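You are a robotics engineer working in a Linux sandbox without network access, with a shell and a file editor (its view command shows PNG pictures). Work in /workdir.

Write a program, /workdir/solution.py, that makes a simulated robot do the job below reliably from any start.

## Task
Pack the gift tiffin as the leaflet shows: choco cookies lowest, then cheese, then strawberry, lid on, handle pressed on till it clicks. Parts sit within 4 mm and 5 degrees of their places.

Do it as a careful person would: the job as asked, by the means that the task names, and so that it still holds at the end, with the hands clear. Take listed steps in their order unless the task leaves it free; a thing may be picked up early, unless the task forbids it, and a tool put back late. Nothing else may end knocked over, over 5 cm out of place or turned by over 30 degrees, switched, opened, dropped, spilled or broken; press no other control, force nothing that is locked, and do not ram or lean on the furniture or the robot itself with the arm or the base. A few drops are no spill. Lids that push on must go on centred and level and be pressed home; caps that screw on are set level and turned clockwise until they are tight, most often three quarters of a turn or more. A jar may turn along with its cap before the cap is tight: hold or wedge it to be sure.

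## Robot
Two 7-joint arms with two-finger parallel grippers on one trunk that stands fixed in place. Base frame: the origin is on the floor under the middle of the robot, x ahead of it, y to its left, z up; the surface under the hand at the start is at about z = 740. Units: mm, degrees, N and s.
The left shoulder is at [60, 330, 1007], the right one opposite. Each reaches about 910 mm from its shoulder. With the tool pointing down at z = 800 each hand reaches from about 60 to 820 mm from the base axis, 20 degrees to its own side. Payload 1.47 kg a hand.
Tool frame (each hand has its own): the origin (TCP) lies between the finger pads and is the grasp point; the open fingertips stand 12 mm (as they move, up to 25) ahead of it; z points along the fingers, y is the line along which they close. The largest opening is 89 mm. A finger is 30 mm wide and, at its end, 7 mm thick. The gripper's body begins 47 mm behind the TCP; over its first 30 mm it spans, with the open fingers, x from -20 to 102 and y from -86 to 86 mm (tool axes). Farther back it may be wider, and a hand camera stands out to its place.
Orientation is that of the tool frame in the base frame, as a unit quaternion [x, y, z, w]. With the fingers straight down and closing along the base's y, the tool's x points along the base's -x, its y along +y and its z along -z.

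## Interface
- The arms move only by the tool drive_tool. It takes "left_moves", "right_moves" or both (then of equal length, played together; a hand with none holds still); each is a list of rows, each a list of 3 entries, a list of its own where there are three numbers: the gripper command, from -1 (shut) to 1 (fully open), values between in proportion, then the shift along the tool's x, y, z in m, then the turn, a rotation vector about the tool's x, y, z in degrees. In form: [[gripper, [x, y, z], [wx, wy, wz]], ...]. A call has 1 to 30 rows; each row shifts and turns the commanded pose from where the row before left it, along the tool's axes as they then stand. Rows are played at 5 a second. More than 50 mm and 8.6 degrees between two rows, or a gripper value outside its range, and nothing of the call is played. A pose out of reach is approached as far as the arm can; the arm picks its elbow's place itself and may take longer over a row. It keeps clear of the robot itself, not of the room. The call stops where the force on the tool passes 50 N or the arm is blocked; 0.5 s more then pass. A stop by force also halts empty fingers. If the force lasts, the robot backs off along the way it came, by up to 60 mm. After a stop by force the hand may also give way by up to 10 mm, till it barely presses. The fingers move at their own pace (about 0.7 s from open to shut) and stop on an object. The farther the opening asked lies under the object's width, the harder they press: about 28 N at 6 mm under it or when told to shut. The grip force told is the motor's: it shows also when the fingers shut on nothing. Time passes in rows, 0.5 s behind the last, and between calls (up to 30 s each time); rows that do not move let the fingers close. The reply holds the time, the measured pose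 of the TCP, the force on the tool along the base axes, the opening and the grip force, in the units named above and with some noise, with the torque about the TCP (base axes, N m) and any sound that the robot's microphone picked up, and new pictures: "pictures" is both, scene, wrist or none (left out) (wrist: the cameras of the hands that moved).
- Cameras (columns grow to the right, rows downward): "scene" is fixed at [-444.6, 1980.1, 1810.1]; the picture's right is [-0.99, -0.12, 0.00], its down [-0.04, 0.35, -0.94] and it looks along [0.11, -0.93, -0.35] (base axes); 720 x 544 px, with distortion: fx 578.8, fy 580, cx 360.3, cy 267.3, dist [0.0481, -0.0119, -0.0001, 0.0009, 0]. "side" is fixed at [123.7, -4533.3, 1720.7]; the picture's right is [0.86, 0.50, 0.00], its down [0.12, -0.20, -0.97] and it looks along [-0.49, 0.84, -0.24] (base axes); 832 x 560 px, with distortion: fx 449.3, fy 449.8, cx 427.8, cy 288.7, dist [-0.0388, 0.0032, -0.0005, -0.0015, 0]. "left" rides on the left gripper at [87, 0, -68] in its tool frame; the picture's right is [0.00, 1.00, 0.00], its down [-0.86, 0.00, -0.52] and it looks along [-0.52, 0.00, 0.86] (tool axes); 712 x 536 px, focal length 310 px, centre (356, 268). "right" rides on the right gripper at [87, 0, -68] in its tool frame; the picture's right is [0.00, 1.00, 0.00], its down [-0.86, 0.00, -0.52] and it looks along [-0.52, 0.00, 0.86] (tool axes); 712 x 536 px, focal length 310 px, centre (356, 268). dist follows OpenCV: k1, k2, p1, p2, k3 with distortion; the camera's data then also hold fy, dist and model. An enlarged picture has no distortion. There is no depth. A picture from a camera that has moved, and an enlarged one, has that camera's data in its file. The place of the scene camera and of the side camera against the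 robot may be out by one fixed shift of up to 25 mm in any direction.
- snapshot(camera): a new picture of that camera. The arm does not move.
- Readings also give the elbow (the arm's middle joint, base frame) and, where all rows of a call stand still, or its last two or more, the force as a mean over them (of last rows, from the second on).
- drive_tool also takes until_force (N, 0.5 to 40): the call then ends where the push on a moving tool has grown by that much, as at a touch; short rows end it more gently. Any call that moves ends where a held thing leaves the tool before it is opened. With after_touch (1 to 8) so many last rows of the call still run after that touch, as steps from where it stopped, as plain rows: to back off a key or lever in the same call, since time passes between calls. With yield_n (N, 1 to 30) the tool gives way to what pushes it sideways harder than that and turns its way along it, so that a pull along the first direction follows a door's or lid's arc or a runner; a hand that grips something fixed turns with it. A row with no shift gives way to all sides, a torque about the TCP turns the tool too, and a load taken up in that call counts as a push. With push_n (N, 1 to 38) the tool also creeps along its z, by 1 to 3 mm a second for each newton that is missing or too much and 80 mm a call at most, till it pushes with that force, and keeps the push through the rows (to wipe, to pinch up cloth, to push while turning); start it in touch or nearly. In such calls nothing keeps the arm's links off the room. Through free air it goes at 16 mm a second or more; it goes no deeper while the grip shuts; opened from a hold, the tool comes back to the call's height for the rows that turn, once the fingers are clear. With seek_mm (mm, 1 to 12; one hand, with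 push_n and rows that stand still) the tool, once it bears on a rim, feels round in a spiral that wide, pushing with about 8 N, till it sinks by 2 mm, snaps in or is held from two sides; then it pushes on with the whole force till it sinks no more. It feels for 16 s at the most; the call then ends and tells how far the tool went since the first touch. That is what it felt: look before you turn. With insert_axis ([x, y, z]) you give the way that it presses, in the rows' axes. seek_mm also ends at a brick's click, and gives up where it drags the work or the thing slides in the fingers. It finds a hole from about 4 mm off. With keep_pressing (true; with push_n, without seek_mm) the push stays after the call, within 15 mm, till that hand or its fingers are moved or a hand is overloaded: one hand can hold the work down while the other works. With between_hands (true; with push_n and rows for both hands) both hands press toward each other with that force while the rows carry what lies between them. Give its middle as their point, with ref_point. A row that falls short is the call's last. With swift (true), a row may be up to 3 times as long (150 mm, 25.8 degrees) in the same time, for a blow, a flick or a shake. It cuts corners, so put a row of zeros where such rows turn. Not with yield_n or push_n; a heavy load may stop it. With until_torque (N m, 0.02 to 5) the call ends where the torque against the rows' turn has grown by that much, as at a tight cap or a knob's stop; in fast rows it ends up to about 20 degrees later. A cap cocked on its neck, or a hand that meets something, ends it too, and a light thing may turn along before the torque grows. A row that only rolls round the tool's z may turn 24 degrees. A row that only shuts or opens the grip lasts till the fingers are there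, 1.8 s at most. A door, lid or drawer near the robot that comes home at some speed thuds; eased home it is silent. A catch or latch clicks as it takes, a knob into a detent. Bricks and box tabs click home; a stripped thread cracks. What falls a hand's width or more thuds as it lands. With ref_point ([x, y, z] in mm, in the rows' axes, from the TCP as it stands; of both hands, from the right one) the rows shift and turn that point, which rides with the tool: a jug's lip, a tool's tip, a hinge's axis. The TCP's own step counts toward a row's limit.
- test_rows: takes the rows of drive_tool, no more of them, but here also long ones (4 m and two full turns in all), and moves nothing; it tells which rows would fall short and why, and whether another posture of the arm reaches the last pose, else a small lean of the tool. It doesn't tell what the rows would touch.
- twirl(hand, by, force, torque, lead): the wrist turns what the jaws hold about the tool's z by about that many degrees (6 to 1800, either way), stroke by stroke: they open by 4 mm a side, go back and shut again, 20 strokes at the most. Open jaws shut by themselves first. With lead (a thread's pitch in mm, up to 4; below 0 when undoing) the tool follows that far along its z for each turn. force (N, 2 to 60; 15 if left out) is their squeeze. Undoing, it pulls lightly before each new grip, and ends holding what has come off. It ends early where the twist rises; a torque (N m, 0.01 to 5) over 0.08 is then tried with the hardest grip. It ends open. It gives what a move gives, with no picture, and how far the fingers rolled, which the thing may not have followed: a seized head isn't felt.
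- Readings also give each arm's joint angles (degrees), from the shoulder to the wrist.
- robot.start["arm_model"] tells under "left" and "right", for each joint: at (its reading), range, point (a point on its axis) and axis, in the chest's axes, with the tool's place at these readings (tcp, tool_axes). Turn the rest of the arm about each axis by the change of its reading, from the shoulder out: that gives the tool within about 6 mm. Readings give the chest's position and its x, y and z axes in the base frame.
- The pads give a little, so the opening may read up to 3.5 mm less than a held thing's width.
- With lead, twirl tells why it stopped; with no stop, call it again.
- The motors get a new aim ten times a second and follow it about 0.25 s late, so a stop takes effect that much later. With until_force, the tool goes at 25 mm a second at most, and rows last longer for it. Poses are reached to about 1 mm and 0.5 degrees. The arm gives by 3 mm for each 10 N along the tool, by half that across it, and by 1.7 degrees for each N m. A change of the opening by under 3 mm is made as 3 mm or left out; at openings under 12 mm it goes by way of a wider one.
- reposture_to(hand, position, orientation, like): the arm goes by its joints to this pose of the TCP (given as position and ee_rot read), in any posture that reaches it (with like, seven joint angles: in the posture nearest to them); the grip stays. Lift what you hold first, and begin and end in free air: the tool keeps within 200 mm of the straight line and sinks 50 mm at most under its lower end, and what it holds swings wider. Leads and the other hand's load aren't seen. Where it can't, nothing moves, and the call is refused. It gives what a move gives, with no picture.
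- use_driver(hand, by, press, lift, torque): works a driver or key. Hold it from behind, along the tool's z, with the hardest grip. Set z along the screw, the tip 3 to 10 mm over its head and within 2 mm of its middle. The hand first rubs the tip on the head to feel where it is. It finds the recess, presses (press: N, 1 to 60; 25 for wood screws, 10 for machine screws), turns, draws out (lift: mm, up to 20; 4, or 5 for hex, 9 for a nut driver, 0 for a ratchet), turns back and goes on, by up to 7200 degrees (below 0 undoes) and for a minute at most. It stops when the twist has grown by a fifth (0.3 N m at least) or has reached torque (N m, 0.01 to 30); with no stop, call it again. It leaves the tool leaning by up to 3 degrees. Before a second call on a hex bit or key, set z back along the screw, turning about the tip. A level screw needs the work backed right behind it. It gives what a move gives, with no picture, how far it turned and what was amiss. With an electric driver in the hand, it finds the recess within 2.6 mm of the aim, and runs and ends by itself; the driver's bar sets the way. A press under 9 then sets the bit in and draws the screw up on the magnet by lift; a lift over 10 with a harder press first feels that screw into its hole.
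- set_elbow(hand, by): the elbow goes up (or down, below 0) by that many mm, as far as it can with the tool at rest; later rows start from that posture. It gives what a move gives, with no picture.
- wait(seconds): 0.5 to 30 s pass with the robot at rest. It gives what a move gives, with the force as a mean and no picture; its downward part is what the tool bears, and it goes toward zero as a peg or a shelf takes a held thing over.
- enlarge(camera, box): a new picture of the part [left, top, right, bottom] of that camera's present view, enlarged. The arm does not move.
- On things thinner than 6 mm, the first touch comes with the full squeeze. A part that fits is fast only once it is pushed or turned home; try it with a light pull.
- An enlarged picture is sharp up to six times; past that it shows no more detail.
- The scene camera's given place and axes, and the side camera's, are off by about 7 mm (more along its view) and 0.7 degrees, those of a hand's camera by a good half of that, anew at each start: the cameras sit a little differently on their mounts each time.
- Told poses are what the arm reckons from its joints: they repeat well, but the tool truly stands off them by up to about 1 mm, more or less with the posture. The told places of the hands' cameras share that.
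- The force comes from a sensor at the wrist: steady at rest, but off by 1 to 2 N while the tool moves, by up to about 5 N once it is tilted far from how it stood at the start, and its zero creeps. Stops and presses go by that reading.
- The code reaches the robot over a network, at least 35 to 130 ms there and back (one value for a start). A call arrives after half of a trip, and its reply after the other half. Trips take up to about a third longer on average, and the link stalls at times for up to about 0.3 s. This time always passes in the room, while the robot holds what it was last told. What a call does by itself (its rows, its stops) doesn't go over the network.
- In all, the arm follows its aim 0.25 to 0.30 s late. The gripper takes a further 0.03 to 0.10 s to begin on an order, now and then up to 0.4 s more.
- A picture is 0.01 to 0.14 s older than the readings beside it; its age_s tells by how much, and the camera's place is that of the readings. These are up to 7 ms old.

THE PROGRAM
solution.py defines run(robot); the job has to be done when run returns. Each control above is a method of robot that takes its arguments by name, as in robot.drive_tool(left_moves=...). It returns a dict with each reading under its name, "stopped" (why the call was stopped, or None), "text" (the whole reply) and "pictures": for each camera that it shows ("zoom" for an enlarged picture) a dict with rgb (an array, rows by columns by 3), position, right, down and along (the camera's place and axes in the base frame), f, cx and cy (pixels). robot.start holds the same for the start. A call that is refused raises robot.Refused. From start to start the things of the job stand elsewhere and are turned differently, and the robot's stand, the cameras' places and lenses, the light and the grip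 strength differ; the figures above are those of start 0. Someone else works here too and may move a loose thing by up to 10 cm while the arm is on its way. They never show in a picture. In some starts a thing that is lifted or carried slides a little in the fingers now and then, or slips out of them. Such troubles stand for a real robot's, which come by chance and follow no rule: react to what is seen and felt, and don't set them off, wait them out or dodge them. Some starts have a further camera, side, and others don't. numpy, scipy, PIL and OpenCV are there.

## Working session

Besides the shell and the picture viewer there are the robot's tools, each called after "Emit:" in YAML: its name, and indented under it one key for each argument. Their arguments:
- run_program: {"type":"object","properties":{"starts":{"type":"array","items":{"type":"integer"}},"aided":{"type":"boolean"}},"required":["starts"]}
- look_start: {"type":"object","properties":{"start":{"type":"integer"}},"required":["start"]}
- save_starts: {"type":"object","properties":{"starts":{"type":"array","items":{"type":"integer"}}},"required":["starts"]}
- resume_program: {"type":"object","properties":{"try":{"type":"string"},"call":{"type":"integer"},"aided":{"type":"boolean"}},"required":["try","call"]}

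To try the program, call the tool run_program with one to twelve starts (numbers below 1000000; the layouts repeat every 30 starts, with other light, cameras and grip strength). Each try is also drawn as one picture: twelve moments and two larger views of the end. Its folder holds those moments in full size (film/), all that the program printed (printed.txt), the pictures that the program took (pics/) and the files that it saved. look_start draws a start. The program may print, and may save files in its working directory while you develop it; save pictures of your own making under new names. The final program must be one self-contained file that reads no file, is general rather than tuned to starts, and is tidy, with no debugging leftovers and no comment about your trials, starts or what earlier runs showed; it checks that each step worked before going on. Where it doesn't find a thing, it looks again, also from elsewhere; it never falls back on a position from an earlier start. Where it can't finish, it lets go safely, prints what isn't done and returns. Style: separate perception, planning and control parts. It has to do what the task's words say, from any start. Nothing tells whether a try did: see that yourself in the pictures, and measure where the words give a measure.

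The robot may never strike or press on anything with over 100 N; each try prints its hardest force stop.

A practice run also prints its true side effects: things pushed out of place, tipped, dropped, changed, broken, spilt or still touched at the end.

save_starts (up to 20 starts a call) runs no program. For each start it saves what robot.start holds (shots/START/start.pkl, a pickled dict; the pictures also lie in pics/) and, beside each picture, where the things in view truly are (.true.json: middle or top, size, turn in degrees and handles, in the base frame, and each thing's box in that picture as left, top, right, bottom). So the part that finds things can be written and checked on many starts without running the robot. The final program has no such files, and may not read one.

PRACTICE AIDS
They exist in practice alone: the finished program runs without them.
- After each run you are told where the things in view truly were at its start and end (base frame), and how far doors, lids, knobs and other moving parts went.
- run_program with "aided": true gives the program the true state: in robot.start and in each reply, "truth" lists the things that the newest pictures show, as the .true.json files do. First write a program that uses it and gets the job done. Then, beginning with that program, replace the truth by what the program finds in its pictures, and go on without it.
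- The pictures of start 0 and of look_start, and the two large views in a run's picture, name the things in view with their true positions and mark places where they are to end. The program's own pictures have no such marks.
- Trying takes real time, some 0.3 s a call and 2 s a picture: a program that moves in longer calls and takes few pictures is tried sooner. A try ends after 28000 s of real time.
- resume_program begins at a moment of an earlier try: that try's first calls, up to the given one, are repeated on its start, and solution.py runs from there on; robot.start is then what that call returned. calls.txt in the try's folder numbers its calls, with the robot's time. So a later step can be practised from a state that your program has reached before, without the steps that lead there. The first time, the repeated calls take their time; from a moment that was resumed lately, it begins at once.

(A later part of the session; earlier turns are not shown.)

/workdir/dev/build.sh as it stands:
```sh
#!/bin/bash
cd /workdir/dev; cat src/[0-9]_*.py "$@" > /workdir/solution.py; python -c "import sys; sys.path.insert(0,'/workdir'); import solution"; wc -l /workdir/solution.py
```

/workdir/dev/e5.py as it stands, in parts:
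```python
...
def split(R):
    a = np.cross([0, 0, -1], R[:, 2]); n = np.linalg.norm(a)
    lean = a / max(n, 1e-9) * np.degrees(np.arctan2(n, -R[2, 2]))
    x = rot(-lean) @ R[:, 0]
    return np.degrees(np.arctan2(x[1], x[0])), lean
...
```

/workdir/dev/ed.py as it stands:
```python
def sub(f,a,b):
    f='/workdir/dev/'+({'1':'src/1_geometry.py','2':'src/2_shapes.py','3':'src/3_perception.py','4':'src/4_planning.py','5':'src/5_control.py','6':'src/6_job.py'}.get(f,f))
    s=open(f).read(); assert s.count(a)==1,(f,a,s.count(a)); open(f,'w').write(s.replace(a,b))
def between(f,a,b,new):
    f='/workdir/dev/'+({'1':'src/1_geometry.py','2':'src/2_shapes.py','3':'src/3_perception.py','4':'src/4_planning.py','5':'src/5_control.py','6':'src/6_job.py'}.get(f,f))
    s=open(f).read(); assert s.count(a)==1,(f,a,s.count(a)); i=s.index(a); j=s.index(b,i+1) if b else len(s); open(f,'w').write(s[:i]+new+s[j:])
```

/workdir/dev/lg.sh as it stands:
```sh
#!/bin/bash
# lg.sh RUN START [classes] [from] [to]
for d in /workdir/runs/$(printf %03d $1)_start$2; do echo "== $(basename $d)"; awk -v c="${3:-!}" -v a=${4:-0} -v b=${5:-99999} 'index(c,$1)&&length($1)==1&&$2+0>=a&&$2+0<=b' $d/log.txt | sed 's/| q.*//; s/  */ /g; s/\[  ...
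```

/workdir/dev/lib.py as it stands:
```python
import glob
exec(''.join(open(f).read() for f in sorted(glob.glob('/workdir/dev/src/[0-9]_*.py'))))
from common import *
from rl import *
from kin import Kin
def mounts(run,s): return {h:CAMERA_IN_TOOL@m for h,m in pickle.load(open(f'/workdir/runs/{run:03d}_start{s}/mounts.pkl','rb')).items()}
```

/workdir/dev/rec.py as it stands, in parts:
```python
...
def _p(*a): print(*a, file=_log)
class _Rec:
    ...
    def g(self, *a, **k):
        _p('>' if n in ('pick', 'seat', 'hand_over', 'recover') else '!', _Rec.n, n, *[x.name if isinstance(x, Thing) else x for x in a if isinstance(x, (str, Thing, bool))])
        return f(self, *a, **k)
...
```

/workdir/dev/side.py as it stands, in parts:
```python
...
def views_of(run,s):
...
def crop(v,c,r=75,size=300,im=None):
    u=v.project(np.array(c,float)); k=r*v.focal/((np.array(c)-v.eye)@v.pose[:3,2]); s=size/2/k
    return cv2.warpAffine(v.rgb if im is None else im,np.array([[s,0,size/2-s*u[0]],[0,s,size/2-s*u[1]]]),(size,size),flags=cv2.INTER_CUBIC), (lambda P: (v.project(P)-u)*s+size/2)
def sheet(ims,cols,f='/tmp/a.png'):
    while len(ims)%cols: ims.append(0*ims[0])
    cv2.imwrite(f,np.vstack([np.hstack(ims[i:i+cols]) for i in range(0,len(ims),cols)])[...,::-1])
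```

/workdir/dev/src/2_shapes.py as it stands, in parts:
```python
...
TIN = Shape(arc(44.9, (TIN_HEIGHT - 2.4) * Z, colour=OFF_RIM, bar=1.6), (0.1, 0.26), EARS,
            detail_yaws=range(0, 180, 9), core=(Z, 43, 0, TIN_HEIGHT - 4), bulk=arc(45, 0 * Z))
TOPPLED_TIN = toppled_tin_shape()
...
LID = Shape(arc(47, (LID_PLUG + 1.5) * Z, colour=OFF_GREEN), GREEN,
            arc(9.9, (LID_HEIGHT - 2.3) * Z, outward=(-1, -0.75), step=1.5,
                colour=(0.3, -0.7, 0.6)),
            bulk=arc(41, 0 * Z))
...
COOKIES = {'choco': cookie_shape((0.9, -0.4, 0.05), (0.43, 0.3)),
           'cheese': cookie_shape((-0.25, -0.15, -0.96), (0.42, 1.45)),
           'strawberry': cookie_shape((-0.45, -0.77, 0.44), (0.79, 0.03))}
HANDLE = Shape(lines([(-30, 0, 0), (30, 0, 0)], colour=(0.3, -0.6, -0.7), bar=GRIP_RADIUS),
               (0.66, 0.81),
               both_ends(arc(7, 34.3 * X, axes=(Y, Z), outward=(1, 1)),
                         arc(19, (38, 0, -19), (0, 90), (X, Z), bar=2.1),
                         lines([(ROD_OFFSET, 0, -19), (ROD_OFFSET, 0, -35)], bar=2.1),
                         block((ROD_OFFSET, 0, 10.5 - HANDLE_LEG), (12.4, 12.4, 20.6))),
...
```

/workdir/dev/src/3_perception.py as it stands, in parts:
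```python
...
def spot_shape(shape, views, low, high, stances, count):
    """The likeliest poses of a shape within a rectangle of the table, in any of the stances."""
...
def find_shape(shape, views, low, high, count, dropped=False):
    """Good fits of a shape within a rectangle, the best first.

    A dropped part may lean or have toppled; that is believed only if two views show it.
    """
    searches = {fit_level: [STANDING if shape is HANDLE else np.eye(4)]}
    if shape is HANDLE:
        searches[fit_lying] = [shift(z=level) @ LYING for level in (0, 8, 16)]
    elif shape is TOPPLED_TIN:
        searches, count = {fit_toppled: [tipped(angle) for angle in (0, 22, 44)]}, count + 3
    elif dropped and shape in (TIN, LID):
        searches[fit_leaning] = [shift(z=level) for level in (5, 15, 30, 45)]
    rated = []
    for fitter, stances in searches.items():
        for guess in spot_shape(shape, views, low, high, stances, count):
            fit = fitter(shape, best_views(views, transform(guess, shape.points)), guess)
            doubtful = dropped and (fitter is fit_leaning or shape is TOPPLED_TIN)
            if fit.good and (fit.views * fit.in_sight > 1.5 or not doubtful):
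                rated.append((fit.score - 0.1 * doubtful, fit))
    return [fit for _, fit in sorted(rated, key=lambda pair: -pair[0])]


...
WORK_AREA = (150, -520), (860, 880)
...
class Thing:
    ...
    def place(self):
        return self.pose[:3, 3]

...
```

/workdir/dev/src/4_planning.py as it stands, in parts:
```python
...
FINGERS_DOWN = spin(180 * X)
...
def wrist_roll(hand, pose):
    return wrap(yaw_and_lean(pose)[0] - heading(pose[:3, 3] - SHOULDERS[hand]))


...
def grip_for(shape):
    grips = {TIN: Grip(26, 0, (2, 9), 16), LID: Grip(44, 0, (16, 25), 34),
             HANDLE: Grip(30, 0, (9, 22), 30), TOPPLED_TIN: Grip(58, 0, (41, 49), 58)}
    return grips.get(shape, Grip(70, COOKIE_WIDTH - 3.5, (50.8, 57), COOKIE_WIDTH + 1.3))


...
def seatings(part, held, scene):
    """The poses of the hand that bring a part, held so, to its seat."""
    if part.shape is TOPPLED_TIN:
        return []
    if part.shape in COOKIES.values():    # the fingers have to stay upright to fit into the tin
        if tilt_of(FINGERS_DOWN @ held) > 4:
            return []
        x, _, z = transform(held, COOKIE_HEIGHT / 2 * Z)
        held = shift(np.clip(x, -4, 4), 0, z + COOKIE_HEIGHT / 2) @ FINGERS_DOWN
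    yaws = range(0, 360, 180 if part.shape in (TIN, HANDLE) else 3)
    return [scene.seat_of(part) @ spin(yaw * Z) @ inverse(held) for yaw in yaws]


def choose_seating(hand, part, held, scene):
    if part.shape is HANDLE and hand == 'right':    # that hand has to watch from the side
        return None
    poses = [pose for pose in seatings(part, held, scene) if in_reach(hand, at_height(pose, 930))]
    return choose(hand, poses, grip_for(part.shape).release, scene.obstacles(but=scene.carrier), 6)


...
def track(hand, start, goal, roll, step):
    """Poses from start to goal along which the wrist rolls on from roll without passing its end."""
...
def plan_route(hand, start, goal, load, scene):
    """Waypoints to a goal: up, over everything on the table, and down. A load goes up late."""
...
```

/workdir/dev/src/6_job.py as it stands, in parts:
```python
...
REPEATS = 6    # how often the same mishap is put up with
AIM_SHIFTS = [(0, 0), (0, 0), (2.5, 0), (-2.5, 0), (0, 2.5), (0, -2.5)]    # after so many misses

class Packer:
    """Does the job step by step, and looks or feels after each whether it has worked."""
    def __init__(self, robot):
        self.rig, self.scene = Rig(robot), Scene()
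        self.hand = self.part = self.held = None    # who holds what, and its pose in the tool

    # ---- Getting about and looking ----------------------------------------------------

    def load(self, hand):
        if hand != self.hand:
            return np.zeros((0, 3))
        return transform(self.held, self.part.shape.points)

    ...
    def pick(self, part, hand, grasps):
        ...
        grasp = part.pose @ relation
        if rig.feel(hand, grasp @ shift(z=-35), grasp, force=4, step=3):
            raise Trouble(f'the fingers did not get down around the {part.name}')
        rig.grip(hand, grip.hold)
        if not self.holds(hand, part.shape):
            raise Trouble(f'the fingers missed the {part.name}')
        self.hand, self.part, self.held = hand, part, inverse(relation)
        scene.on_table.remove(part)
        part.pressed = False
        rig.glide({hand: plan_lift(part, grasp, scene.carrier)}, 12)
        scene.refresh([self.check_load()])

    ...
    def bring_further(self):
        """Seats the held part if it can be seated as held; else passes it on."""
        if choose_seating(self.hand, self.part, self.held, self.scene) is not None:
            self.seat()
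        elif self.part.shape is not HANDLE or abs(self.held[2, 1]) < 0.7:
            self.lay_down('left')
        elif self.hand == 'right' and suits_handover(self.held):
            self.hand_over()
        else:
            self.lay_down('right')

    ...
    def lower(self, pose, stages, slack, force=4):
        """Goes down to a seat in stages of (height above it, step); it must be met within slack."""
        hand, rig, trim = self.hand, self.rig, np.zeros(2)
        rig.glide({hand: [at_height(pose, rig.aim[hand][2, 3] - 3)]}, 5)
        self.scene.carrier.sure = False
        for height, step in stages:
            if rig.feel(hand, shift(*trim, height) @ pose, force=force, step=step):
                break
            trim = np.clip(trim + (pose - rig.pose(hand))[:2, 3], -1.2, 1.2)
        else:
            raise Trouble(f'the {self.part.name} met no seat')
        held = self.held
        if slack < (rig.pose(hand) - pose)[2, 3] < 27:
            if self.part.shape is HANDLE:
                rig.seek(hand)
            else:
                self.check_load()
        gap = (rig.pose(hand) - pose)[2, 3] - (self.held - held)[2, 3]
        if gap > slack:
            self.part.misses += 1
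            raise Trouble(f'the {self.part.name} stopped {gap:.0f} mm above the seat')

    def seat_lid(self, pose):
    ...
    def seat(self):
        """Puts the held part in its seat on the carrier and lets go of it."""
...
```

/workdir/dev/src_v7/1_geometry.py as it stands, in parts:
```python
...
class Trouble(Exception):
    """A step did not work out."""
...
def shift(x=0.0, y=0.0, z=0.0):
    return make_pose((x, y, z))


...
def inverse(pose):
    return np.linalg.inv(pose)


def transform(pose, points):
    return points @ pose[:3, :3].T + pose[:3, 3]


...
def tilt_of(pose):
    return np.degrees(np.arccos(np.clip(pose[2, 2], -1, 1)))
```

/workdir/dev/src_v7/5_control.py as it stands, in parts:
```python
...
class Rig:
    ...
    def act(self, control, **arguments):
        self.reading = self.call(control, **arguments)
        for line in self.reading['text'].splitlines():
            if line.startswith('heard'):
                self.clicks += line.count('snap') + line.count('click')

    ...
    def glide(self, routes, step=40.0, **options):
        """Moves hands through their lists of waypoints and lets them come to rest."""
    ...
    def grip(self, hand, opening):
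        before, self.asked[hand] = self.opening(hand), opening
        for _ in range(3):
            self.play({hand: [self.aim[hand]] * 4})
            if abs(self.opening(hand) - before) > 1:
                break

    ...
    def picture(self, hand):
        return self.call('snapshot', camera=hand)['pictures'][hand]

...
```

```bash
cd /workdir/runs/037_start6; ls o2[0-5]*held*; cd /workdir/dev; python - <<'E'
import cv2,numpy as np
d='/workdir/runs/037_start6/'
cv2.imwrite('/tmp/a.png',np.hstack([cv2.imread(d+f) for f in ('o205_held0.jpg','o246_held0.jpg')]))
E
cat /workdir/runs/0{2[0-8],3[3-7]}_start*/log.txt | grep ' held ' | awk '{n=$4; if(n=="enamel"){m=$6;d=$7}else{m=$5;d=$6}; print n,m,d}' | python -c "
import sys,collections,numpy as np
D=collections.defaultdict(list)
for l in sys.stdin:
    n,m,d=l.split()
    try: D[n].append((float(m),float(d)))
    except: pass
for n,v in D.items():
    v=np.array(v); print(n,len(v),np.percentile(v[:,0],(1,3,10,50)).round(2),np.percentile(v.sum(1),(1,3,10,50)).round(2))"
```

```text
o205_held0.jpg
o224_held0.jpg
o231_held0.jpg
o244_held0.jpg
o246_held0.jpg
o259_held0.jpg
enamel 565 [0.45 0.56 0.66 0.84] [1.08 1.18 1.54 1.75]
choco 157 [0.78 0.8  0.85 0.93] [1.53 1.69 1.76 1.83]
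cheese 152 [0.74 0.78 0.82 0.9 ] [1.54 1.58 1.72 1.82]
strawberry 144 [0.7  0.82 0.85 0.92] [1.46 1.61 1.76 1.85]Traceback (most recent call last):
  File "<string>", line 9, in <module>
    v=np.array(v); print(n,len(v),np.percentile(v[:,0],(1,3,10,50)).round(2),np.percentile(v.sum(1),(1,3,10,50)).round(2))
                                                ~^^^^^
IndexError: too many indices for array: array is 1-dimensional, but 2 were indexed
```

View /tmp/a.png

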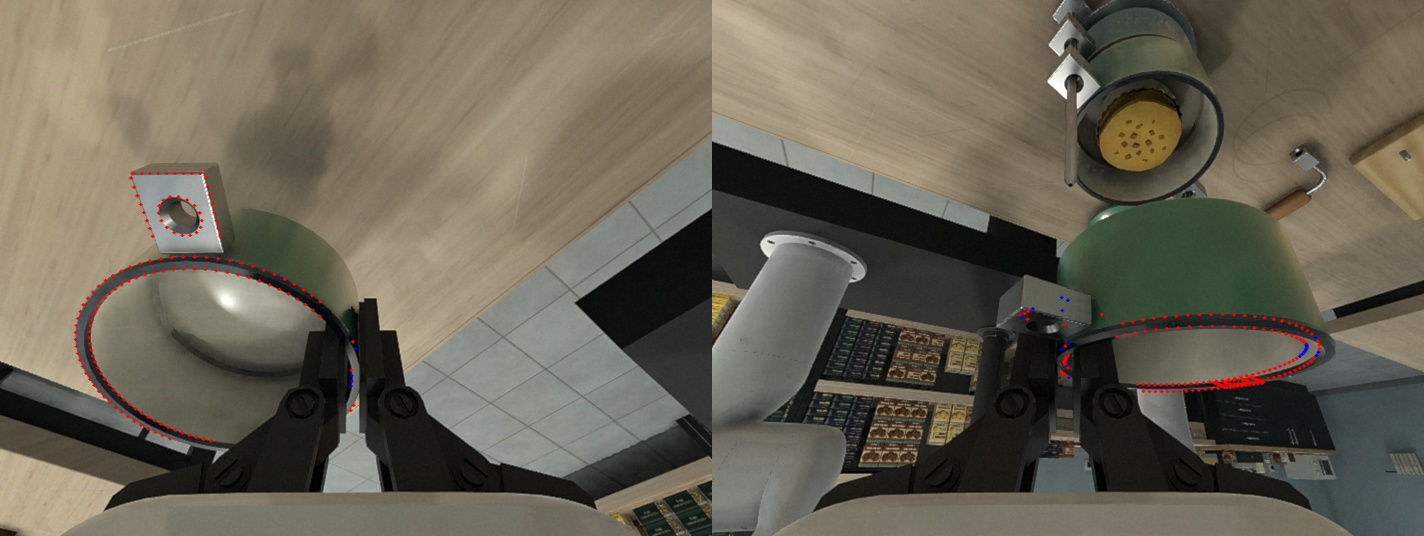

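```bash
cd /workdir/dev; grep -h FORCED /workdir/runs/03[3-7]_start*/log.txt | grep lid | cut -c1-150; ./lg.sh 37 10 '!>+' 310 350 | grep -v 'fit_toppled' | cut -c1-170 | tail -22; python - <<'E'
from side import *
ims=[]
for s,c in ((10,(349,318,898)),(12,(552,108,758))):
    V=views_of(37,s); ks=sorted(V)[-14:-10]
    ims+=[crop(V[k],c,90,330)[0] for k in ks]; print(ks,[t for t in V[ks[0]].truth if 'lid' in t['name']])
sheet(ims,4)
E
```

```text
! FORCED lid 3 [-12.3 -86.6] [('lid', [421.0, 96.0, 758.0], 148)]
! FORCED lid 3 [-51.9 -12.1] []
! FORCED lid 3 [35.1 59.9] []
! FORCED lid 3 [-102.   -0.] [('lid', [513.0, 180.0, 777.0], 37)]
! FORCED lid 3 [-40.2 -94.5] []
! FORCED lid 3 [-44.5   5.2] [('lid', [349.0, 318.0, 898.0], 30)]
! FORCED lid 3 [ 10.  -66.8] [('lid', [552.0, 108.0, 758.0], 148)]
! FORCED lid 3 [-95.7 -21.3] []
! FORCED lid 3 [-102.     8.5] []
> 315 pick lid left
+ 317 fit follow lid 0.95 0.98 vis 1.00 hue 0.03 moved [-0.9 -0.5 -0.] ERR [0.4 -0.6 0.5] yaw 0.0 tilt 0.0/0
+ 319 fit follow lid 0.98 0.99 vis 0.93 hue 0.07 moved [-0.5 0.2 -0.] ERR [-0. -0.5 0.5] yaw 0.0 tilt 0.0/0
+ 323 held lid 0.99 0.98 vis 0.78 hue 0.17 slid [-0.6 -0. 0.5] [0. -0.4 0.] ERR [0.3 0.4 -0.3] yaw 0.0 tilt 0.4/0
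> 323 seat
+ 326 t765 wait l n0 [344. 290.4 965.6] e [-0.7 0. -0.2] 0.1 F [0.2 0.1 0.2] w 34.5 0.1 
! 328 TROUBLE x
> 328 recover lid
+ 329 t766 wait l n0 [344. 290.4 965.6] e [-0.7 0. -0.2] 0.1 F [0.2 0.2 0.] w 34.5 0.1 
! 330 hunt lid
+ 334 best fit_details lid 0.42 0.60 vis 1.00 hue 0.06 moved [16.8 19.8 11.4] tilt 43.7 ERR [-1.3 44. -76.7] yaw 0.0 tilt 43.7/30
+ 334 best fit_details lid 0.43 0.34 vis 0.94 hue 0.05 moved [9.6 11.4 -5.7] tilt 61.0 ERR [15.2 3.1 -31.9] yaw 0.0 tilt 61.0/30
! 334 locate lid False locate_lost
+ 338 best fit_details lid 0.34 0.22 vis 1.00 hue 0.06 moved [-1. -10. 31.9] tilt 37.7 ERR [6. -0.2 -66.9] yaw 0.0 tilt 37.7/30
+ 338 best fit_details lid 0.28 0.33 vis 1.00 hue 0.07 moved [-3.4 -0.2 -8.9] tilt 35.0 ERR [-36.2 13. -117.9] yaw 0.0 tilt 35.0/30
! 338 locate lid False locate_lost
+ 343 best fit_details lid 0.34 0.22 vis 1.00 hue 0.06 moved [-1. -10. 31.9] tilt 37.7 ERR [6. -0.2 -66.9] yaw 0.0 tilt 37.7/30
+ 343 best fit_details lid 0.28 0.33 vis 1.00 hue 0.07 moved [-3.4 -0.2 -8.9] tilt 35.0 ERR [-36.2 13. -117.9] yaw 0.0 tilt 35.0/30
! 343 locate lid False locate_lost
+ 348 best fit_details lid 0.25 0.25 vis 1.00 hue 0.05 moved [7.5 13.2 -27.8] tilt 42.5 ERR [15. 31.4 -131.5] yaw 0.0 tilt 42.5/30
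+ 348 best fit_details lid 0.28 0.33 vis 1.00 hue 0.07 moved [-3.4 -0.2 -8.9] tilt 35.0 ERR [-36.2 13. -117.9] yaw 0.0 tilt 35.0/30
! 348 locate lid False locate_lost
[332, 334, 336, 338] [{'name': 'enamel lid', 'centre': [349.0, 318.0, 898.0], 'size': [94.0, 94.0, 33.0], 'yaw': 98.0, 'tilt': 30, 'foot_top_z': [856.0, 939.0]}]
[274, 276, 278, 280] [{'name': 'enamel lid', 'centre': [552.0, 108.0, 758.0], 'size': [94.0, 94.0, 33.0], 'yaw': 116.0, 'tilt': 148, 'foot_top_z': [711.0, 805.0]}]
```

View /tmp/a.png

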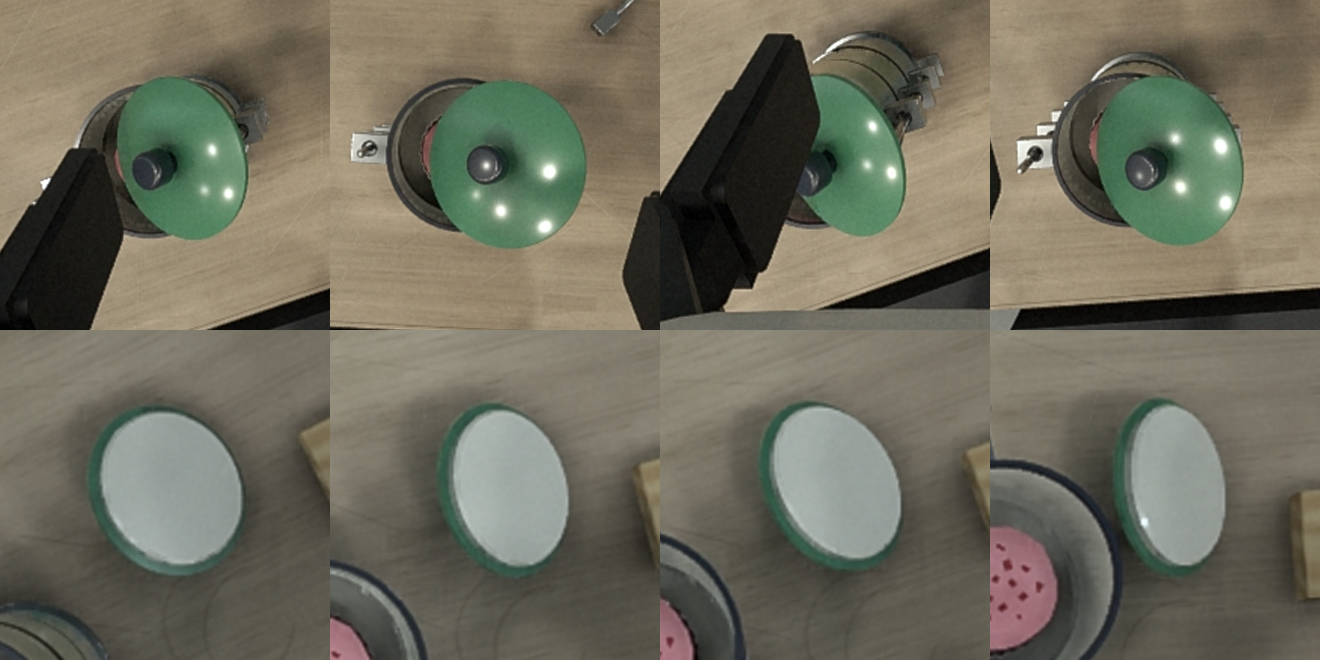

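```bash
cd /workdir/dev; python - <<'E'
from ed import *
sub('3',"searches[fit_leaning] = [shift(z=level) for level in (5, 15, 30, 45)]","searches[fit_leaning] = [shift(z=level) for level in (5, *range(15, 160, 15))]")
sub('4','''    if part.shape is TOPPLED_TIN:
        return []
    if part.shape in COOKIES.values():    # the fingers have to stay upright to fit into the tin
        if tilt_of(FINGERS_DOWN @ held) > 4:
            return []
''','''    slant = tilt_of(FINGERS_DOWN @ held)
    if part.shape is TOPPLED_TIN or (part.shape is TIN and slant > 20):    # its ears don't show
        return []
    if part.shape in COOKIES.values():    # the fingers have to stay upright to fit into the tin
        if slant > 4:
            return []
''')
E
cat > tt.py <<'E'
from side import *
import time
V=views_of(37,10); vs=[V[332],V[334]]; t0=time.time()
for n in (2,3):
  G=spot_shape(LID,vs,*WORK_AREA,[shift(z=level) for level in (5, *range(15, 160, 15))],n); print([g[:3,3].round() for g in G])
for f in find_shape(LID,vs,*WORK_AREA,2,True): print(transform(f.pose,16.5*Z).round(1),tilt_of(f.pose),f.main,f.details,f.hue_error)
print(time.time()-t0)
E
python tt.py; cat drops.py | head -40; cat cases.py | head -30
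```

```text
[array([348., 308., 875.]), array([635., 128., 770.])]
[array([348., 308., 875.]), array([635., 128., 770.]), array([312., 345., 745.])]
[349.7 318.1 896.1] 27.138714131425242 0.8968032076261204 0.9865542016937391 0.05285532883416561
4.600548267364502
import glob,re,sys
for d in sorted(glob.glob('/workdir/runs/0*_start*')):
    if int(d.split('/')[-1][:3])<int(sys.argv[1]): continue
    try: L=open(d+'/log.txt').read().splitlines()
    except Exception: continue
    t0=None; name=''; out=[]
    for l in L:
        m=re.match(r'> \d+ pick (\w+) (\w+)',l)
        if m: name=m.group(2); t0=None
        m=re.match(r'. (\d+) t(\d+) drive (\w) n(\d+) \[([^\]]*)\].* w ([\d.]+) ([\d.]+)',l)
        if m:
            p=[float(x) for x in m.group(5).split()]
            if float(m.group(7))>4 and t0 is None: t0=int(m.group(2)); p0=p
            if 'LEFT-TOOL' in l and t0: out.append(f'{name}@{m.group(1)} dt{int(m.group(2))-t0} d{[round(a-b) for a,b in zip(p,p0)]}')
        m=re.match(r'! (\d+) locate (\w+) .*True (follow|refresh).*moved (\d+)',l)
        if m and int(m.group(4))>15: out.append(f'MOVED {m.group(2)}@{m.group(1)} {m.group(4)}')
    print(d.split('/')[-1][1:].replace('start',''),*out,sep=' ',end='\n' if out else '; ')
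import os
os.environ['OMP_NUM_THREADS']='1'; os.environ['OPENBLAS_NUM_THREADS']='1'
from lib import *
cv2.setNumThreads(1)
np.set_printoptions(suppress=True,precision=1,linewidth=200)
def unpack(d):
    v=View.__new__(View); v.__dict__.update(d); v.colours=v.colours.astype(np.float32); return v
def cases(kind,files=None):
    for f in files or sorted(glob.glob('/tmp/cases/*.pkl')):
        for c in pickle.load(open(f,'rb')):
            if c[0]==kind: yield (os.path.basename(f)[:-4],c[1],c[2],eval(c[2]),[unpack(d) for d in c[3]],*c[4:])
```

```bash
cd /workdir/dev; python drops.py 14 | grep -v '^03[3-7]' | cut -c1-220 | head -60; head -30 inj1.py inj2.py inj3.py | cut -c1-200
```

```text
14_31 MOVED cheese@88 56
14_34; 14_37 MOVED choco@45 97
14_38 MOVED cheese@88 100
14_39; 14_40; 14_41 MOVED tin@27 97
14_42 tin@28 dt5 d[-12, -170, 202]
14_43 MOVED cheese@91 60
14_44; 15_37 MOVED tin@23 88
15_38 MOVED handle@192 72
15_45 MOVED tin@23 58
15_46 MOVED tin@69 57
15_47 tin@120 dt1 d[0, 0, 65]
15_48; 15_49; 15_50; 15_51 handle@248 dt7 d[158, -153, 258]
15_52 tin@33 dt12 d[115, -284, 145]
15_53; 15_54 MOVED tin@120 84 tin@135 dt6 d[38, -273, 182] lid@195 dt1 d[0, 0, 71]
16_45 MOVED tin@133 68
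16_51 tin@88 dt5 d[10, -22, 182] handle@285 dt28 d[134, -131, 260]
17_45 MOVED lid@166 96
17_55 tin@120 dt5 d[13, -204, 182] tin@134 dt2 d[0, 0, 64] lid@194 dt2 d[-1, 0, 70] lid@208 dt1 d[0, 0, 54] lid@222 dt2 d[0, -1, 70] handle@277 dt7 d[-216, 55, 232] MOVED handle@300 122 MOVED handle@319 18
17_56 tin@118 dt2 d[0, 1, 68]
17_57; 17_58; 17_59 MOVED lid@162 73
17_60 tin@79 dt96 d[-80, -145, 115]
17_61 MOVED tin@23 74
17_62 tin@73 dt2 d[0, 0, 60] MOVED strawberry@153 62 lid@189 dt2 d[0, 0, 51]
17_63; 17_64; 17_66 handle@276 dt44 d[-94, -381, 98]
18_0; 18_1; 18_2 MOVED choco@36 16
18_3; 18_4; 18_5 MOVED strawberry@49 23
18_6; 18_7; 19_55 tin@120 dt5 d[9, -117, 183]
19_60; 19_65 tin@120 dt4 d[67, -112, 181]
19_66; 19_67; 19_68; 19_69 tin@75 dt4 d[4, -28, 182] MOVED strawberry@156 76
19_70; 19_71; 19_72 MOVED lid@163 90 handle@213 dt3 d[-1, 0, 70]
19_73 MOVED tin@24 51 tin@83 dt2 d[0, 0, 70]
19_74 MOVED tin@69 67
20_45 MOVED lid@167 91
20_51 MOVED choco@47 65
20_54 tin@123 dt5 d[-19, -163, 70]
20_55 tin@28 dt4 d[-1, -19, 70]
20_75 MOVED tin@24 90 tin@87 dt6 d[-20, -85, 70]
20_76 handle@215 dt28 d[-208, -96, 324]
20_77; 20_78 MOVED tin@23 72
20_79; 20_80 MOVED tin@23 91
20_81; 20_82; 22_45; 22_51 right@174 dt4 d[0, 102, 70]
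22_79; 22_83; 22_84; 22_85 MOVED choco@46 58
22_86 MOVED choco@49 51
22_87; 24_51 cookies@95 dt2 d[0, 0, 69] left@357 dt2 d[0, 0, 67]
24_79 left@344 dt1 d[0, 0, 32]
24_83 MOVED choco@91 67
24_86 MOVED strawberry@274 93
25_88; 25_89 MOVED tin@79 68
25_90; 25_91; 25_92; 25_93; 25_94; 25_95; 25_96; 25_97; 25_98 MOVED tin@25 67
25_99; 27_100; 27_101 MOVED lid@186 95
27_102; 27_103 right@228 dt7 d[13, -9, 71] right@245 dt1 d[0, 0, 50] right@261 dt7 d[-23, -46, 251]
27_104; 27_105; 27_106; 27_107 MOVED tin@28 96
27_90; 27_93 MOVED tin@76 88
27_98; 27_99 left@30 dt4 d[-12, -13, 70] MOVED choco@71 70
28_108 left@178 dt1 d[-1, 0, 56]
28_109; 28_110; 28_111; 28_112 left@77 dt2 d[0, -1, 67]
28_113; 28_114 MOVED tin@133 68
28_115; 28_116; 28_117; 28_118 left@134 dt5 d[-4, -139, 70]
28_90; 30_119 left@130 dt6 d[-1, -265, 69]
31_119; 32_119 left@66 dt8 d[68, -246, 183] MOVED choco@102 57
==> inj1.py <==

# dev: release the cookies off centre
_seatings = seatings
def seatings(part, held, scene):
    poses = _seatings(part, held, scene)
    return [p @ shift(x=4.5) for p in poses] if part in scene.cookies else poses

==> inj2.py <==
_ct = choose_taker
def _lean(n):
    def grasps(thing):
        k = len(upright_grasps(thing)); return leaning_grasps(thing)[n * k:(n + 1) * k]
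    return grasps
_done = []
def choose_taker(part, scene):
    if part not in _done:
        _done.append(part); g = _lean(1 + int(scene.carrier.place[0] > 450))
        for hand in HANDS:
            if choose_grasp(hand, part, scene, g) is not None: return hand, g
    return _ct(part, scene)

==> inj3.py <==


def _hunt(self, thing):
    for x, y in [(500, 150), *LOOKOUTS]:
        hand = 'left' if y > -60 else 'right'
        for side in (-70, 70):
            self.travel(hand, lookout(hand, (x, y + side))); self.look(hand)
    for yaw in (64, -116):
        self.travel('left', hand_pose((373, 151, 985), yaw)); self.look('left')
        self.rig.glide({'left': [hand_pose((373, 151, 885), yaw)]}, 15); self.look('left')
    raise ValueError('stop')
Packer.hunt = _hunt
```

```bash
cd /workdir/dev; python - <<'E'
from ed import *
sub('6',"AIM_SHIFTS = [(0, 0), (0, 0), (2.5, 0), (-2.5, 0), (0, 2.5), (0, -2.5)]    # after so many misses","AIM_SHIFTS = [(0, 0)] * 3 + [(2.5, 0), (-2.5, 0), (0, 2.5), (0, -2.5)]    # after so many misses")
sub('6',"""        self.hand = self.part = self.held = None    # who holds what, and its pose in the tool
""","""        self.hand = self.part = self.held = None    # who holds what, and its pose in the tool
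        self.askew = False    # whether the part is to be set down and taken anew
""")
sub('6',"""        part.pressed = False
        rig.glide({hand: plan_lift""","""        part.pressed = self.askew = False
        rig.glide({hand: plan_lift""")
sub('6',"""        if choose_seating(self.hand, self.part, self.held, self.scene) is not None:
            self.seat()
""","""        seating = choose_seating(self.hand, self.part, self.held, self.scene)
        if seating is not None and not self.askew:
            self.seat()
""")
sub('6',"""            self.part.misses += 1
""","""            self.part.misses += 1
            self.askew = self.part.misses == 2 and self.part.shape is not HANDLE
""")
E
cat > inj5.py <<'E'


_dropped = []
_move = Packer.move
def _mv(self, hand, goal):
    rig = self.rig
    if hand == self.hand == 'left' and self.part.shape in (HANDLE, LID, TIN) and self.scene.tins_packed >= 2 and self.part not in _dropped and np.hypot(*(goal[:2, 3] - self.scene.carrier.place[:2])) < 70:
        _dropped.append(self.part); rng = np.random.default_rng(int(abs(goal[0, 3]) * 100))
        route = plan_route(hand, rig.aim[hand], goal, self.load(hand), self.scene)
        poses = [route[1]] + track(hand, route[1], route[2], wrist_roll(hand, route[1]), 5)[0]
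        off = lambda p: np.hypot(*((p @ self.held)[:2, 3] - self.scene.carrier.place[:2]))
        poses = [p for p in poses if off(p) < (150 if self.part.shape is HANDLE else 55)] or poses
        at = poses[rng.integers(len(poses))]
        rig.glide({hand: [route[0], route[1], at]}, 30)
        rig.grip(hand, grip_for(self.part.shape).release); rig.act('wait', seconds=2)
        rig.picture(hand); rig.picture('right')
        _p('! FORCED', self.part.name, self.scene.tins_packed, (inverse(self.scene.carrier.pose) @ at @ self.held)[:2, 3], [(t['name'][7:12], t['centre'], t['tilt']) for t in _Rec.truth if t['tilt'] > 3 and ('enamel' in t['name'] or 'cookie' in t['name'] or 'frame' in t['name'] or 'carrying' in t['name'])])
        raise Trouble('x')
    _move(self, hand, goal)
Packer.move = _mv
_hunt = Packer.hunt
def _h(self, thing):
    try: _hunt(self, thing)
    except Trouble as t:
        if 'not be found' in str(t): raise ValueError('lost')
        raise
Packer.hunt = _h
REPEATS = 3
E
./build.sh inj5.py rec.py
```

```text
2020 /workdir/solution.py
```

Emit:
run_program:
  starts: [13]
  aided: true

```text
start 13: the program ran to its end; ended at 863 s after 375 calls; force stops 0; side effects: none; picture: runs/038_start13/film.png
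truly, at the start (base frame, mm): tiffin carrier frame middle [547.0, 284.0, 820.0], turned -2.0 degrees; enamel tin middle [312.0, 407.0, 762.0], turned 173.0 degrees; choco cookie stack middle [291.0, 210.0, 754.0], turned -11.0 degrees; enamel tin middle [475.0, 565.0, 762.0], turned 170.0 degrees; cheese cookie stack middle [292.0, 57.0, 754.0], turned -128.0 degrees; enamel tin middle [337.0, 607.0, 762.0], turned 91.0 degrees; strawberry cookie stack middle [439.0, 52.0, 754.0], turned 128.0 degrees; enamel lid middle [392.0, 207.0, 756.0], turned 98.0 degrees; carrying handle middle [474.0, -105.0, 756.0], turned -57.0 degrees; handle rest middle [565.0, -99.0, 752.0], turned -102.0 degrees; tiffin leaflet middle [775.0, 266.0, 873.0], turned -100.0 degrees
truly, at the end (base frame, mm): tiffin carrier frame middle [549.0, 284.0, 820.0], turned -2.0 degrees; enamel tin middle [550.0, 284.0, 767.0], turned 178.0 degrees; choco cookie stack middle [550.0, 284.0, 766.0], turned -19.0 degrees; enamel tin middle [549.0, 284.0, 809.0], turned 178.0 degrees; cheese cookie stack middle [550.0, 286.0, 808.0], turned -117.0 degrees; enamel tin middle [550.0, 285.0, 851.0], turned -2.0 degrees; strawberry cookie stack middle [549.0, 284.0, 850.0], turned 164.0 degrees; enamel lid middle [551.0, 285.0, 884.0], turned 111.0 degrees; carrying handle middle [549.0, 284.0, 921.0], turned 179.0 degrees; pineapple roll pack middle [430.0, -840.0, 749.0], turned -5.0 degrees
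Trying again with the tin: x
Trying again with the lid: x
Trying again with the handle: x
Trying again with the handle: stopped in row 8 (left hand): the held thing left the tool; the commanded pose is now the measured one
The tiffin is packed and its handle has clicked.
cpu 56
```

Emit:
run_program:
  starts: [14,15,16,17,18,19,20,21]
  aided: true

```text
start 14: the program ran to its end; ended at 784 s after 396 calls; force stops 0; side effects: none; picture: runs/039_start14/film.png
truly, at the start (base frame, mm): tiffin carrier frame middle [397.0, 119.0, 820.0], turned 86.0 degrees; enamel tin middle [336.0, 282.0, 762.0], turned 85.0 degrees; choco cookie stack middle [292.0, 116.0, 754.0], turned 85.0 degrees; enamel tin middle [513.0, 306.0, 762.0], turned -117.0 degrees; cheese cookie stack middle [258.0, -65.0, 754.0], turned 10.0 degrees; enamel tin middle [418.0, 558.0, 762.0], turned 27.0 degrees; strawberry cookie stack middle [539.0, 63.0, 754.0], turned 11.0 degrees; enamel lid middle [420.0, -40.0, 756.0], turned 90.0 degrees; carrying handle middle [324.0, -302.0, 748.0], turned -174.0 degrees; handle rest middle [470.0, -200.0, 752.0], turned -90.0 degrees; tiffin leaflet middle [718.0, 65.0, 873.0], turned -94.0 degrees
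truly, at the end (base frame, mm): tiffin carrier frame middle [461.0, 25.0, 832.0], turned 170.0 degrees; enamel tin middle [472.0, 36.0, 781.0], turned 170.0 degrees; choco cookie stack middle [459.0, 28.0, 775.0], turned 103.0 degrees; enamel tin middle [462.0, 27.0, 821.0], turned 170.0 degrees; cheese cookie stack middle [450.0, 18.0, 815.0], turned 45.0 degrees; enamel tin middle [380.0, 179.0, 762.0], turned -180.0 degrees; strawberry cookie stack middle [542.0, 63.0, 754.0], turned 10.0 degrees; enamel lid middle [420.0, -40.0, 756.0], turned 90.0 degrees; carrying handle middle [324.0, -302.0, 748.0], turned -174.0 degrees
Trying again with the tin: x
Trying again with the tin: the carrier could not be measured
Trying again with the tin: the carrier could not be measured
Trying again with the tin: stopped in row 15 (left hand): the held thing left the tool; the commanded pose is now the measured one
Trying again with the tin: the carrier could not be measured
Not packed: tin, strawberry cookies, lid, handle. Reason: the carrier could not be measured
cpu 97

start 15: the program ran to its end; ended at 830 s after 365 calls; force stops 0; side effects: none; picture: runs/039_start15/film.png
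truly, at the start (base frame, mm): tiffin carrier frame middle [427.0, -16.0, 820.0], turned -92.0 degrees; enamel tin middle [424.0, 266.0, 762.0], turned -76.0 degrees; choco cookie stack middle [559.0, -269.0, 754.0], turned 155.0 degrees; enamel tin middle [583.0, 274.0, 762.0], turned -101.0 degrees; cheese cookie stack middle [466.0, -221.0, 754.0], turned 12.0 degrees; enamel tin middle [564.0, 511.0, 762.0], turned 104.0 degrees; strawberry cookie stack middle [446.0, -344.0, 754.0], turned 91.0 degrees; enamel lid middle [642.0, 51.0, 756.0], turned 90.0 degrees; carrying handle middle [709.0, -192.0, 754.0], turned -82.0 degrees; handle rest middle [717.0, -142.0, 752.0], turned -75.0 degrees
truly, at the end (base frame, mm): tiffin carrier frame middle [425.0, -16.0, 820.0], turned -90.0 degrees; enamel tin middle [426.0, -17.0, 767.0], turned -90.0 degrees; choco cookie stack middle [426.0, -16.0, 766.0], turned -152.0 degrees; enamel tin middle [424.0, -17.0, 809.0], turned 90.0 degrees; cheese cookie stack middle [424.0, -17.0, 808.0], turned 7.0 degrees; enamel tin middle [426.0, -17.0, 851.0], turned -90.0 degrees; strawberry cookie stack middle [424.0, -16.0, 850.0], turned 163.0 degrees; enamel lid middle [427.0, -16.0, 884.0], turned 52.0 degrees; carrying handle middle [423.0, -73.0, 817.0], turned 44.0 degrees
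Trying again with the tin: x
Trying again with the lid: x
Trying again with the handle: x
Not packed: handle. Reason: lost
cpu 83

start 16: the program ran to its end; ended at 930 s after 416 calls; force stops 0; side effects: none; picture: runs/039_start16/film.png
truly, at the start (base frame, mm): tiffin carrier frame middle [553.0, 238.0, 820.0], turned 44.0 degrees; enamel tin middle [373.0, 365.0, 762.0], turned 46.0 degrees; choco cookie stack middle [366.0, 192.0, 754.0], turned 75.0 degrees; enamel tin middle [572.0, 474.0, 762.0], turned -44.0 degrees; cheese cookie stack middle [464.0, -115.0, 754.0], turned -32.0 degrees; enamel tin middle [395.0, 649.0, 762.0], turned 158.0 degrees; strawberry cookie stack middle [449.0, 108.0, 754.0], turned -100.0 degrees; enamel lid middle [617.0, 60.0, 756.0], turned -8.0 degrees; carrying handle middle [588.0, -214.0, 754.0], turned -32.0 degrees; handle rest middle [581.0, -136.0, 752.0], turned -102.0 degrees
truly, at the end (base frame, mm): tiffin carrier frame middle [554.0, 237.0, 820.0], turned 43.0 degrees; enamel tin middle [554.0, 237.0, 767.0], turned 43.0 degrees; choco cookie stack middle [554.0, 237.0, 766.0], turned 112.0 degrees; enamel tin middle [555.0, 237.0, 809.0], turned 43.0 degrees; cheese cookie stack middle [554.0, 236.0, 808.0], turned 25.0 degrees; enamel tin middle [554.0, 237.0, 851.0], turned 43.0 degrees; strawberry cookie stack middle [553.0, 236.0, 850.0], turned -75.0 degrees; enamel lid middle [553.0, 238.0, 884.0], turned 83.0 degrees; carrying handle middle [554.0, 237.0, 921.0], turned 43.0 degrees
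Trying again with the tin: x
Trying again with the lid: x
Trying again with the handle: x
Trying again with the handle: the handle had moved
Trying again with the handle: the handle had moved
Trying again with the handle: stopped in row 4 (left hand): the held thing left the tool; the commanded pose is now the measured one
The tiffin is packed and its handle has clicked.
cpu 74

start 17: the program ran to its end; ended at 811 s after 379 calls; force stops 0; side effects: none; picture: runs/039_start17/film.png
truly, at the start (base frame, mm): tiffin carrier frame middle [511.0, 59.0, 820.0], turned 81.0 degrees; enamel tin middle [390.0, 296.0, 762.0], turned 56.0 degrees; choco cookie stack middle [627.0, -190.0, 754.0], turned 17.0 degrees; enamel tin middle [573.0, 256.0, 762.0], turned -65.0 degrees; cheese cookie stack middle [383.0, -55.0, 754.0], turned -51.0 degrees; enamel tin middle [445.0, 508.0, 762.0], turned -169.0 degrees; strawberry cookie stack middle [621.0, 21.0, 754.0], turned -94.0 degrees; enamel lid middle [496.0, -81.0, 756.0], turned 90.0 degrees; carrying handle middle [387.0, -326.0, 753.0], turned 45.0 degrees; handle rest middle [435.0, -238.0, 752.0], turned -70.0 degrees
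truly, at the end (base frame, mm): tiffin carrier frame middle [512.0, 59.0, 820.0], turned 82.0 degrees; enamel tin middle [512.0, 58.0, 809.0], turned -98.0 degrees; choco cookie stack middle [511.0, 58.0, 766.0], turned 63.0 degrees; enamel tin middle [511.0, 58.0, 767.0], turned -98.0 degrees; cheese cookie stack middle [511.0, 59.0, 808.0], turned -63.0 degrees; enamel tin middle [511.0, 59.0, 851.0], turned 82.0 degrees; strawberry cookie stack middle [510.0, 59.0, 850.0], turned -153.0 degrees; enamel lid middle [510.0, 59.0, 884.0], turned 137.0 degrees; carrying handle middle [512.0, 59.0, 921.0], turned 82.0 degrees
Trying again with the tin: stopped in row 15 (left hand): the held thing left the tool; the commanded pose is now the measured one
Trying again with the lid: x
Trying again with the handle: x
The tiffin is packed and its handle has clicked.
cpu 56

start 18: the program ran to its end; ended at 782 s after 359 calls; force stops 0; side effects: none; picture: runs/039_start18/film.png
truly, at the start (base frame, mm): tiffin carrier frame middle [505.0, 239.0, 820.0], turned 33.0 degrees; enamel tin middle [320.0, 481.0, 762.0], turned 86.0 degrees; choco cookie stack middle [397.0, -49.0, 754.0], turned -162.0 degrees; enamel tin middle [503.0, 423.0, 762.0], turned 167.0 degrees; cheese cookie stack middle [328.0, -162.0, 754.0], turned 29.0 degrees; enamel tin middle [558.0, 677.0, 762.0], turned -10.0 degrees; strawberry cookie stack middle [343.0, 301.0, 754.0], turned -170.0 degrees; enamel lid middle [333.0, 126.0, 756.0], turned -176.0 degrees; carrying handle middle [557.0, -56.0, 754.0], turned -135.0 degrees; handle rest middle [511.0, -144.0, 752.0], turned -107.0 degrees
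truly, at the end (base frame, mm): tiffin carrier frame middle [506.0, 239.0, 820.0], turned 31.0 degrees; enamel tin middle [507.0, 239.0, 809.0], turned 31.0 degrees; choco cookie stack middle [506.0, 239.0, 766.0], turned -109.0 degrees; enamel tin middle [507.0, 240.0, 767.0], turned -149.0 degrees; enamel tin middle [506.0, 240.0, 851.0], turned -150.0 degrees; strawberry cookie stack middle [506.0, 240.0, 850.0], turned -163.0 degrees; enamel lid middle [506.0, 240.0, 884.0], turned 170.0 degrees; carrying handle middle [506.0, 239.0, 921.0], turned 31.0 degrees
Trying again with the tin: x
Trying again with the lid: x
Trying again with the handle: x
The tiffin is packed and its handle has clicked.
cpu 59

start 19: the program ran to its end; ended at 958 s after 429 calls; force stops 0; side effects: none; picture: runs/039_start19/film.png
truly, at the start (base frame, mm): tiffin carrier frame middle [279.0, 249.0, 820.0], turned 32.0 degrees; enamel tin middle [278.0, 548.0, 762.0], turned -69.0 degrees; choco cookie stack middle [419.0, -162.0, 754.0], turned -10.0 degrees; enamel tin middle [466.0, 513.0, 762.0], turned 6.0 degrees; cheese cookie stack middle [256.0, 42.0, 754.0], turned -138.0 degrees; enamel tin middle [285.0, 762.0, 762.0], turned 86.0 degrees; strawberry cookie stack middle [442.0, 184.0, 754.0], turned 53.0 degrees; enamel lid middle [486.0, 332.0, 756.0], turned -145.0 degrees; carrying handle middle [477.0, 13.0, 756.0], turned -87.0 degrees; tiffin leaflet middle [727.0, 280.0, 873.0], turned -83.0 degrees; handle rest middle [526.0, -62.0, 752.0], turned -63.0 degrees
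truly, at the end (base frame, mm): tiffin carrier frame middle [289.0, 244.0, 820.0], turned 29.0 degrees; enamel tin middle [288.0, 245.0, 767.0], turned 30.0 degrees; enamel tin middle [288.0, 244.0, 809.0], turned 30.0 degrees; cheese cookie stack middle [287.0, 244.0, 808.0], turned -85.0 degrees; enamel tin middle [288.0, 245.0, 851.0], turned 29.0 degrees; strawberry cookie stack middle [286.0, 244.0, 850.0], turned 86.0 degrees; enamel lid middle [286.0, 245.0, 884.0], turned 178.0 degrees; carrying handle middle [244.0, 219.0, 748.0], turned 121.0 degrees; pineapple roll pack middle [380.0, -840.0, 749.0], turned -5.0 degrees
Trying again with the tin: stopped in row 10 (left hand): the held thing left the tool; the commanded pose is now the measured one
Trying again with the tin: stopped in row 4 (left hand): the held thing left the tool; the commanded pose is now the measured one
Trying again with the tin: stopped in row 4 (left hand): the held thing left the tool; the commanded pose is now the measured one
Trying again with the lid: x
Trying again with the handle: x
Trying again with the handle: the fingers missed the handle
Not packed: handle. Reason: lost
cpu 116

start 20: the program ran to its end; ended at 826 s after 363 calls; force stops 0; side effects: none; picture: runs/039_start20/film.png
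truly, at the start (base frame, mm): tiffin carrier frame middle [500.0, 270.0, 820.0], turned -90.0 degrees; enamel tin middle [388.0, 496.0, 762.0], turned -168.0 degrees; choco cookie stack middle [347.0, -207.0, 754.0], turned -176.0 degrees; enamel tin middle [584.0, 442.0, 762.0], turned -16.0 degrees; cheese cookie stack middle [445.0, -142.0, 754.0], turned -143.0 degrees; enamel tin middle [427.0, 684.0, 762.0], turned 5.0 degrees; strawberry cookie stack middle [630.0, 290.0, 754.0], turned -164.0 degrees; enamel lid middle [368.0, 131.0, 756.0], turned -52.0 degrees; carrying handle middle [453.0, -5.0, 748.0], turned 161.0 degrees; handle rest middle [570.0, -100.0, 752.0], turned -90.0 degrees; tiffin leaflet middle [823.0, 323.0, 873.0], turned -84.0 degrees
truly, at the end (base frame, mm): tiffin carrier frame middle [500.0, 270.0, 820.0], turned -90.0 degrees; enamel tin middle [501.0, 270.0, 809.0], turned 90.0 degrees; choco cookie stack middle [500.0, 270.0, 766.0], turned -178.0 degrees; enamel tin middle [500.0, 269.0, 767.0], turned -90.0 degrees; cheese cookie stack middle [500.0, 270.0, 808.0], turned -147.0 degrees; enamel tin middle [500.0, 270.0, 851.0], turned -90.0 degrees; strawberry cookie stack middle [499.0, 270.0, 850.0], turned 155.0 degrees; enamel lid middle [500.0, 270.0, 884.0], turned -24.0 degrees; carrying handle middle [500.0, 270.0, 921.0], turned 90.0 degrees
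Trying again with the tin: x
Trying again with the strawberry cookies: the strawberry cookies had moved
Trying again with the lid: x
Trying again with the handle: x
The tiffin is packed and its handle has clicked.
cpu 59

start 21: the program ran to its end; ended at 588 s after 274 calls; force stops 0; side effects: none; picture: runs/039_start21/film.png
truly, at the start (base frame, mm): tiffin carrier frame middle [611.0, 94.0, 820.0], turned 1.0 degrees; enamel tin middle [498.0, 260.0, 762.0], turned -40.0 degrees; choco cookie stack middle [639.0, -64.0, 754.0], turned 170.0 degrees; enamel tin middle [469.0, 429.0, 762.0], turned 169.0 degrees; cheese cookie stack middle [521.0, -68.0, 754.0], turned -172.0 degrees; enamel tin middle [447.0, 619.0, 762.0], turned 97.0 degrees; strawberry cookie stack middle [393.0, -129.0, 754.0], turned 74.0 degrees; enamel lid middle [420.0, -335.0, 756.0], turned -179.0 degrees; carrying handle middle [321.0, 5.0, 748.0], turned -108.0 degrees; handle rest middle [570.0, -200.0, 752.0], turned -90.0 degrees
truly, at the end (base frame, mm): tiffin carrier frame middle [612.0, 95.0, 820.0], turned 0.0 degrees; enamel tin middle [612.0, 95.0, 767.0], turned 1.0 degrees; choco cookie stack middle [612.0, 95.0, 766.0], turned -132.0 degrees; enamel tin middle [612.0, 94.0, 809.0], turned -180.0 degrees; cheese cookie stack middle [612.0, 94.0, 808.0], turned -168.0 degrees; enamel tin middle [612.0, 95.0, 851.0], turned 0.0 degrees; strawberry cookie stack middle [613.0, 95.0, 850.0], turned 106.0 degrees; enamel lid middle [602.0, 96.0, 894.0], turned -122.0 degrees; carrying handle middle [321.0, 5.0, 748.0], turned -108.0 degrees
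Trying again with the tin: x
Trying again with the lid: x
Not packed: lid, handle. Reason: lost
cpu 42
```

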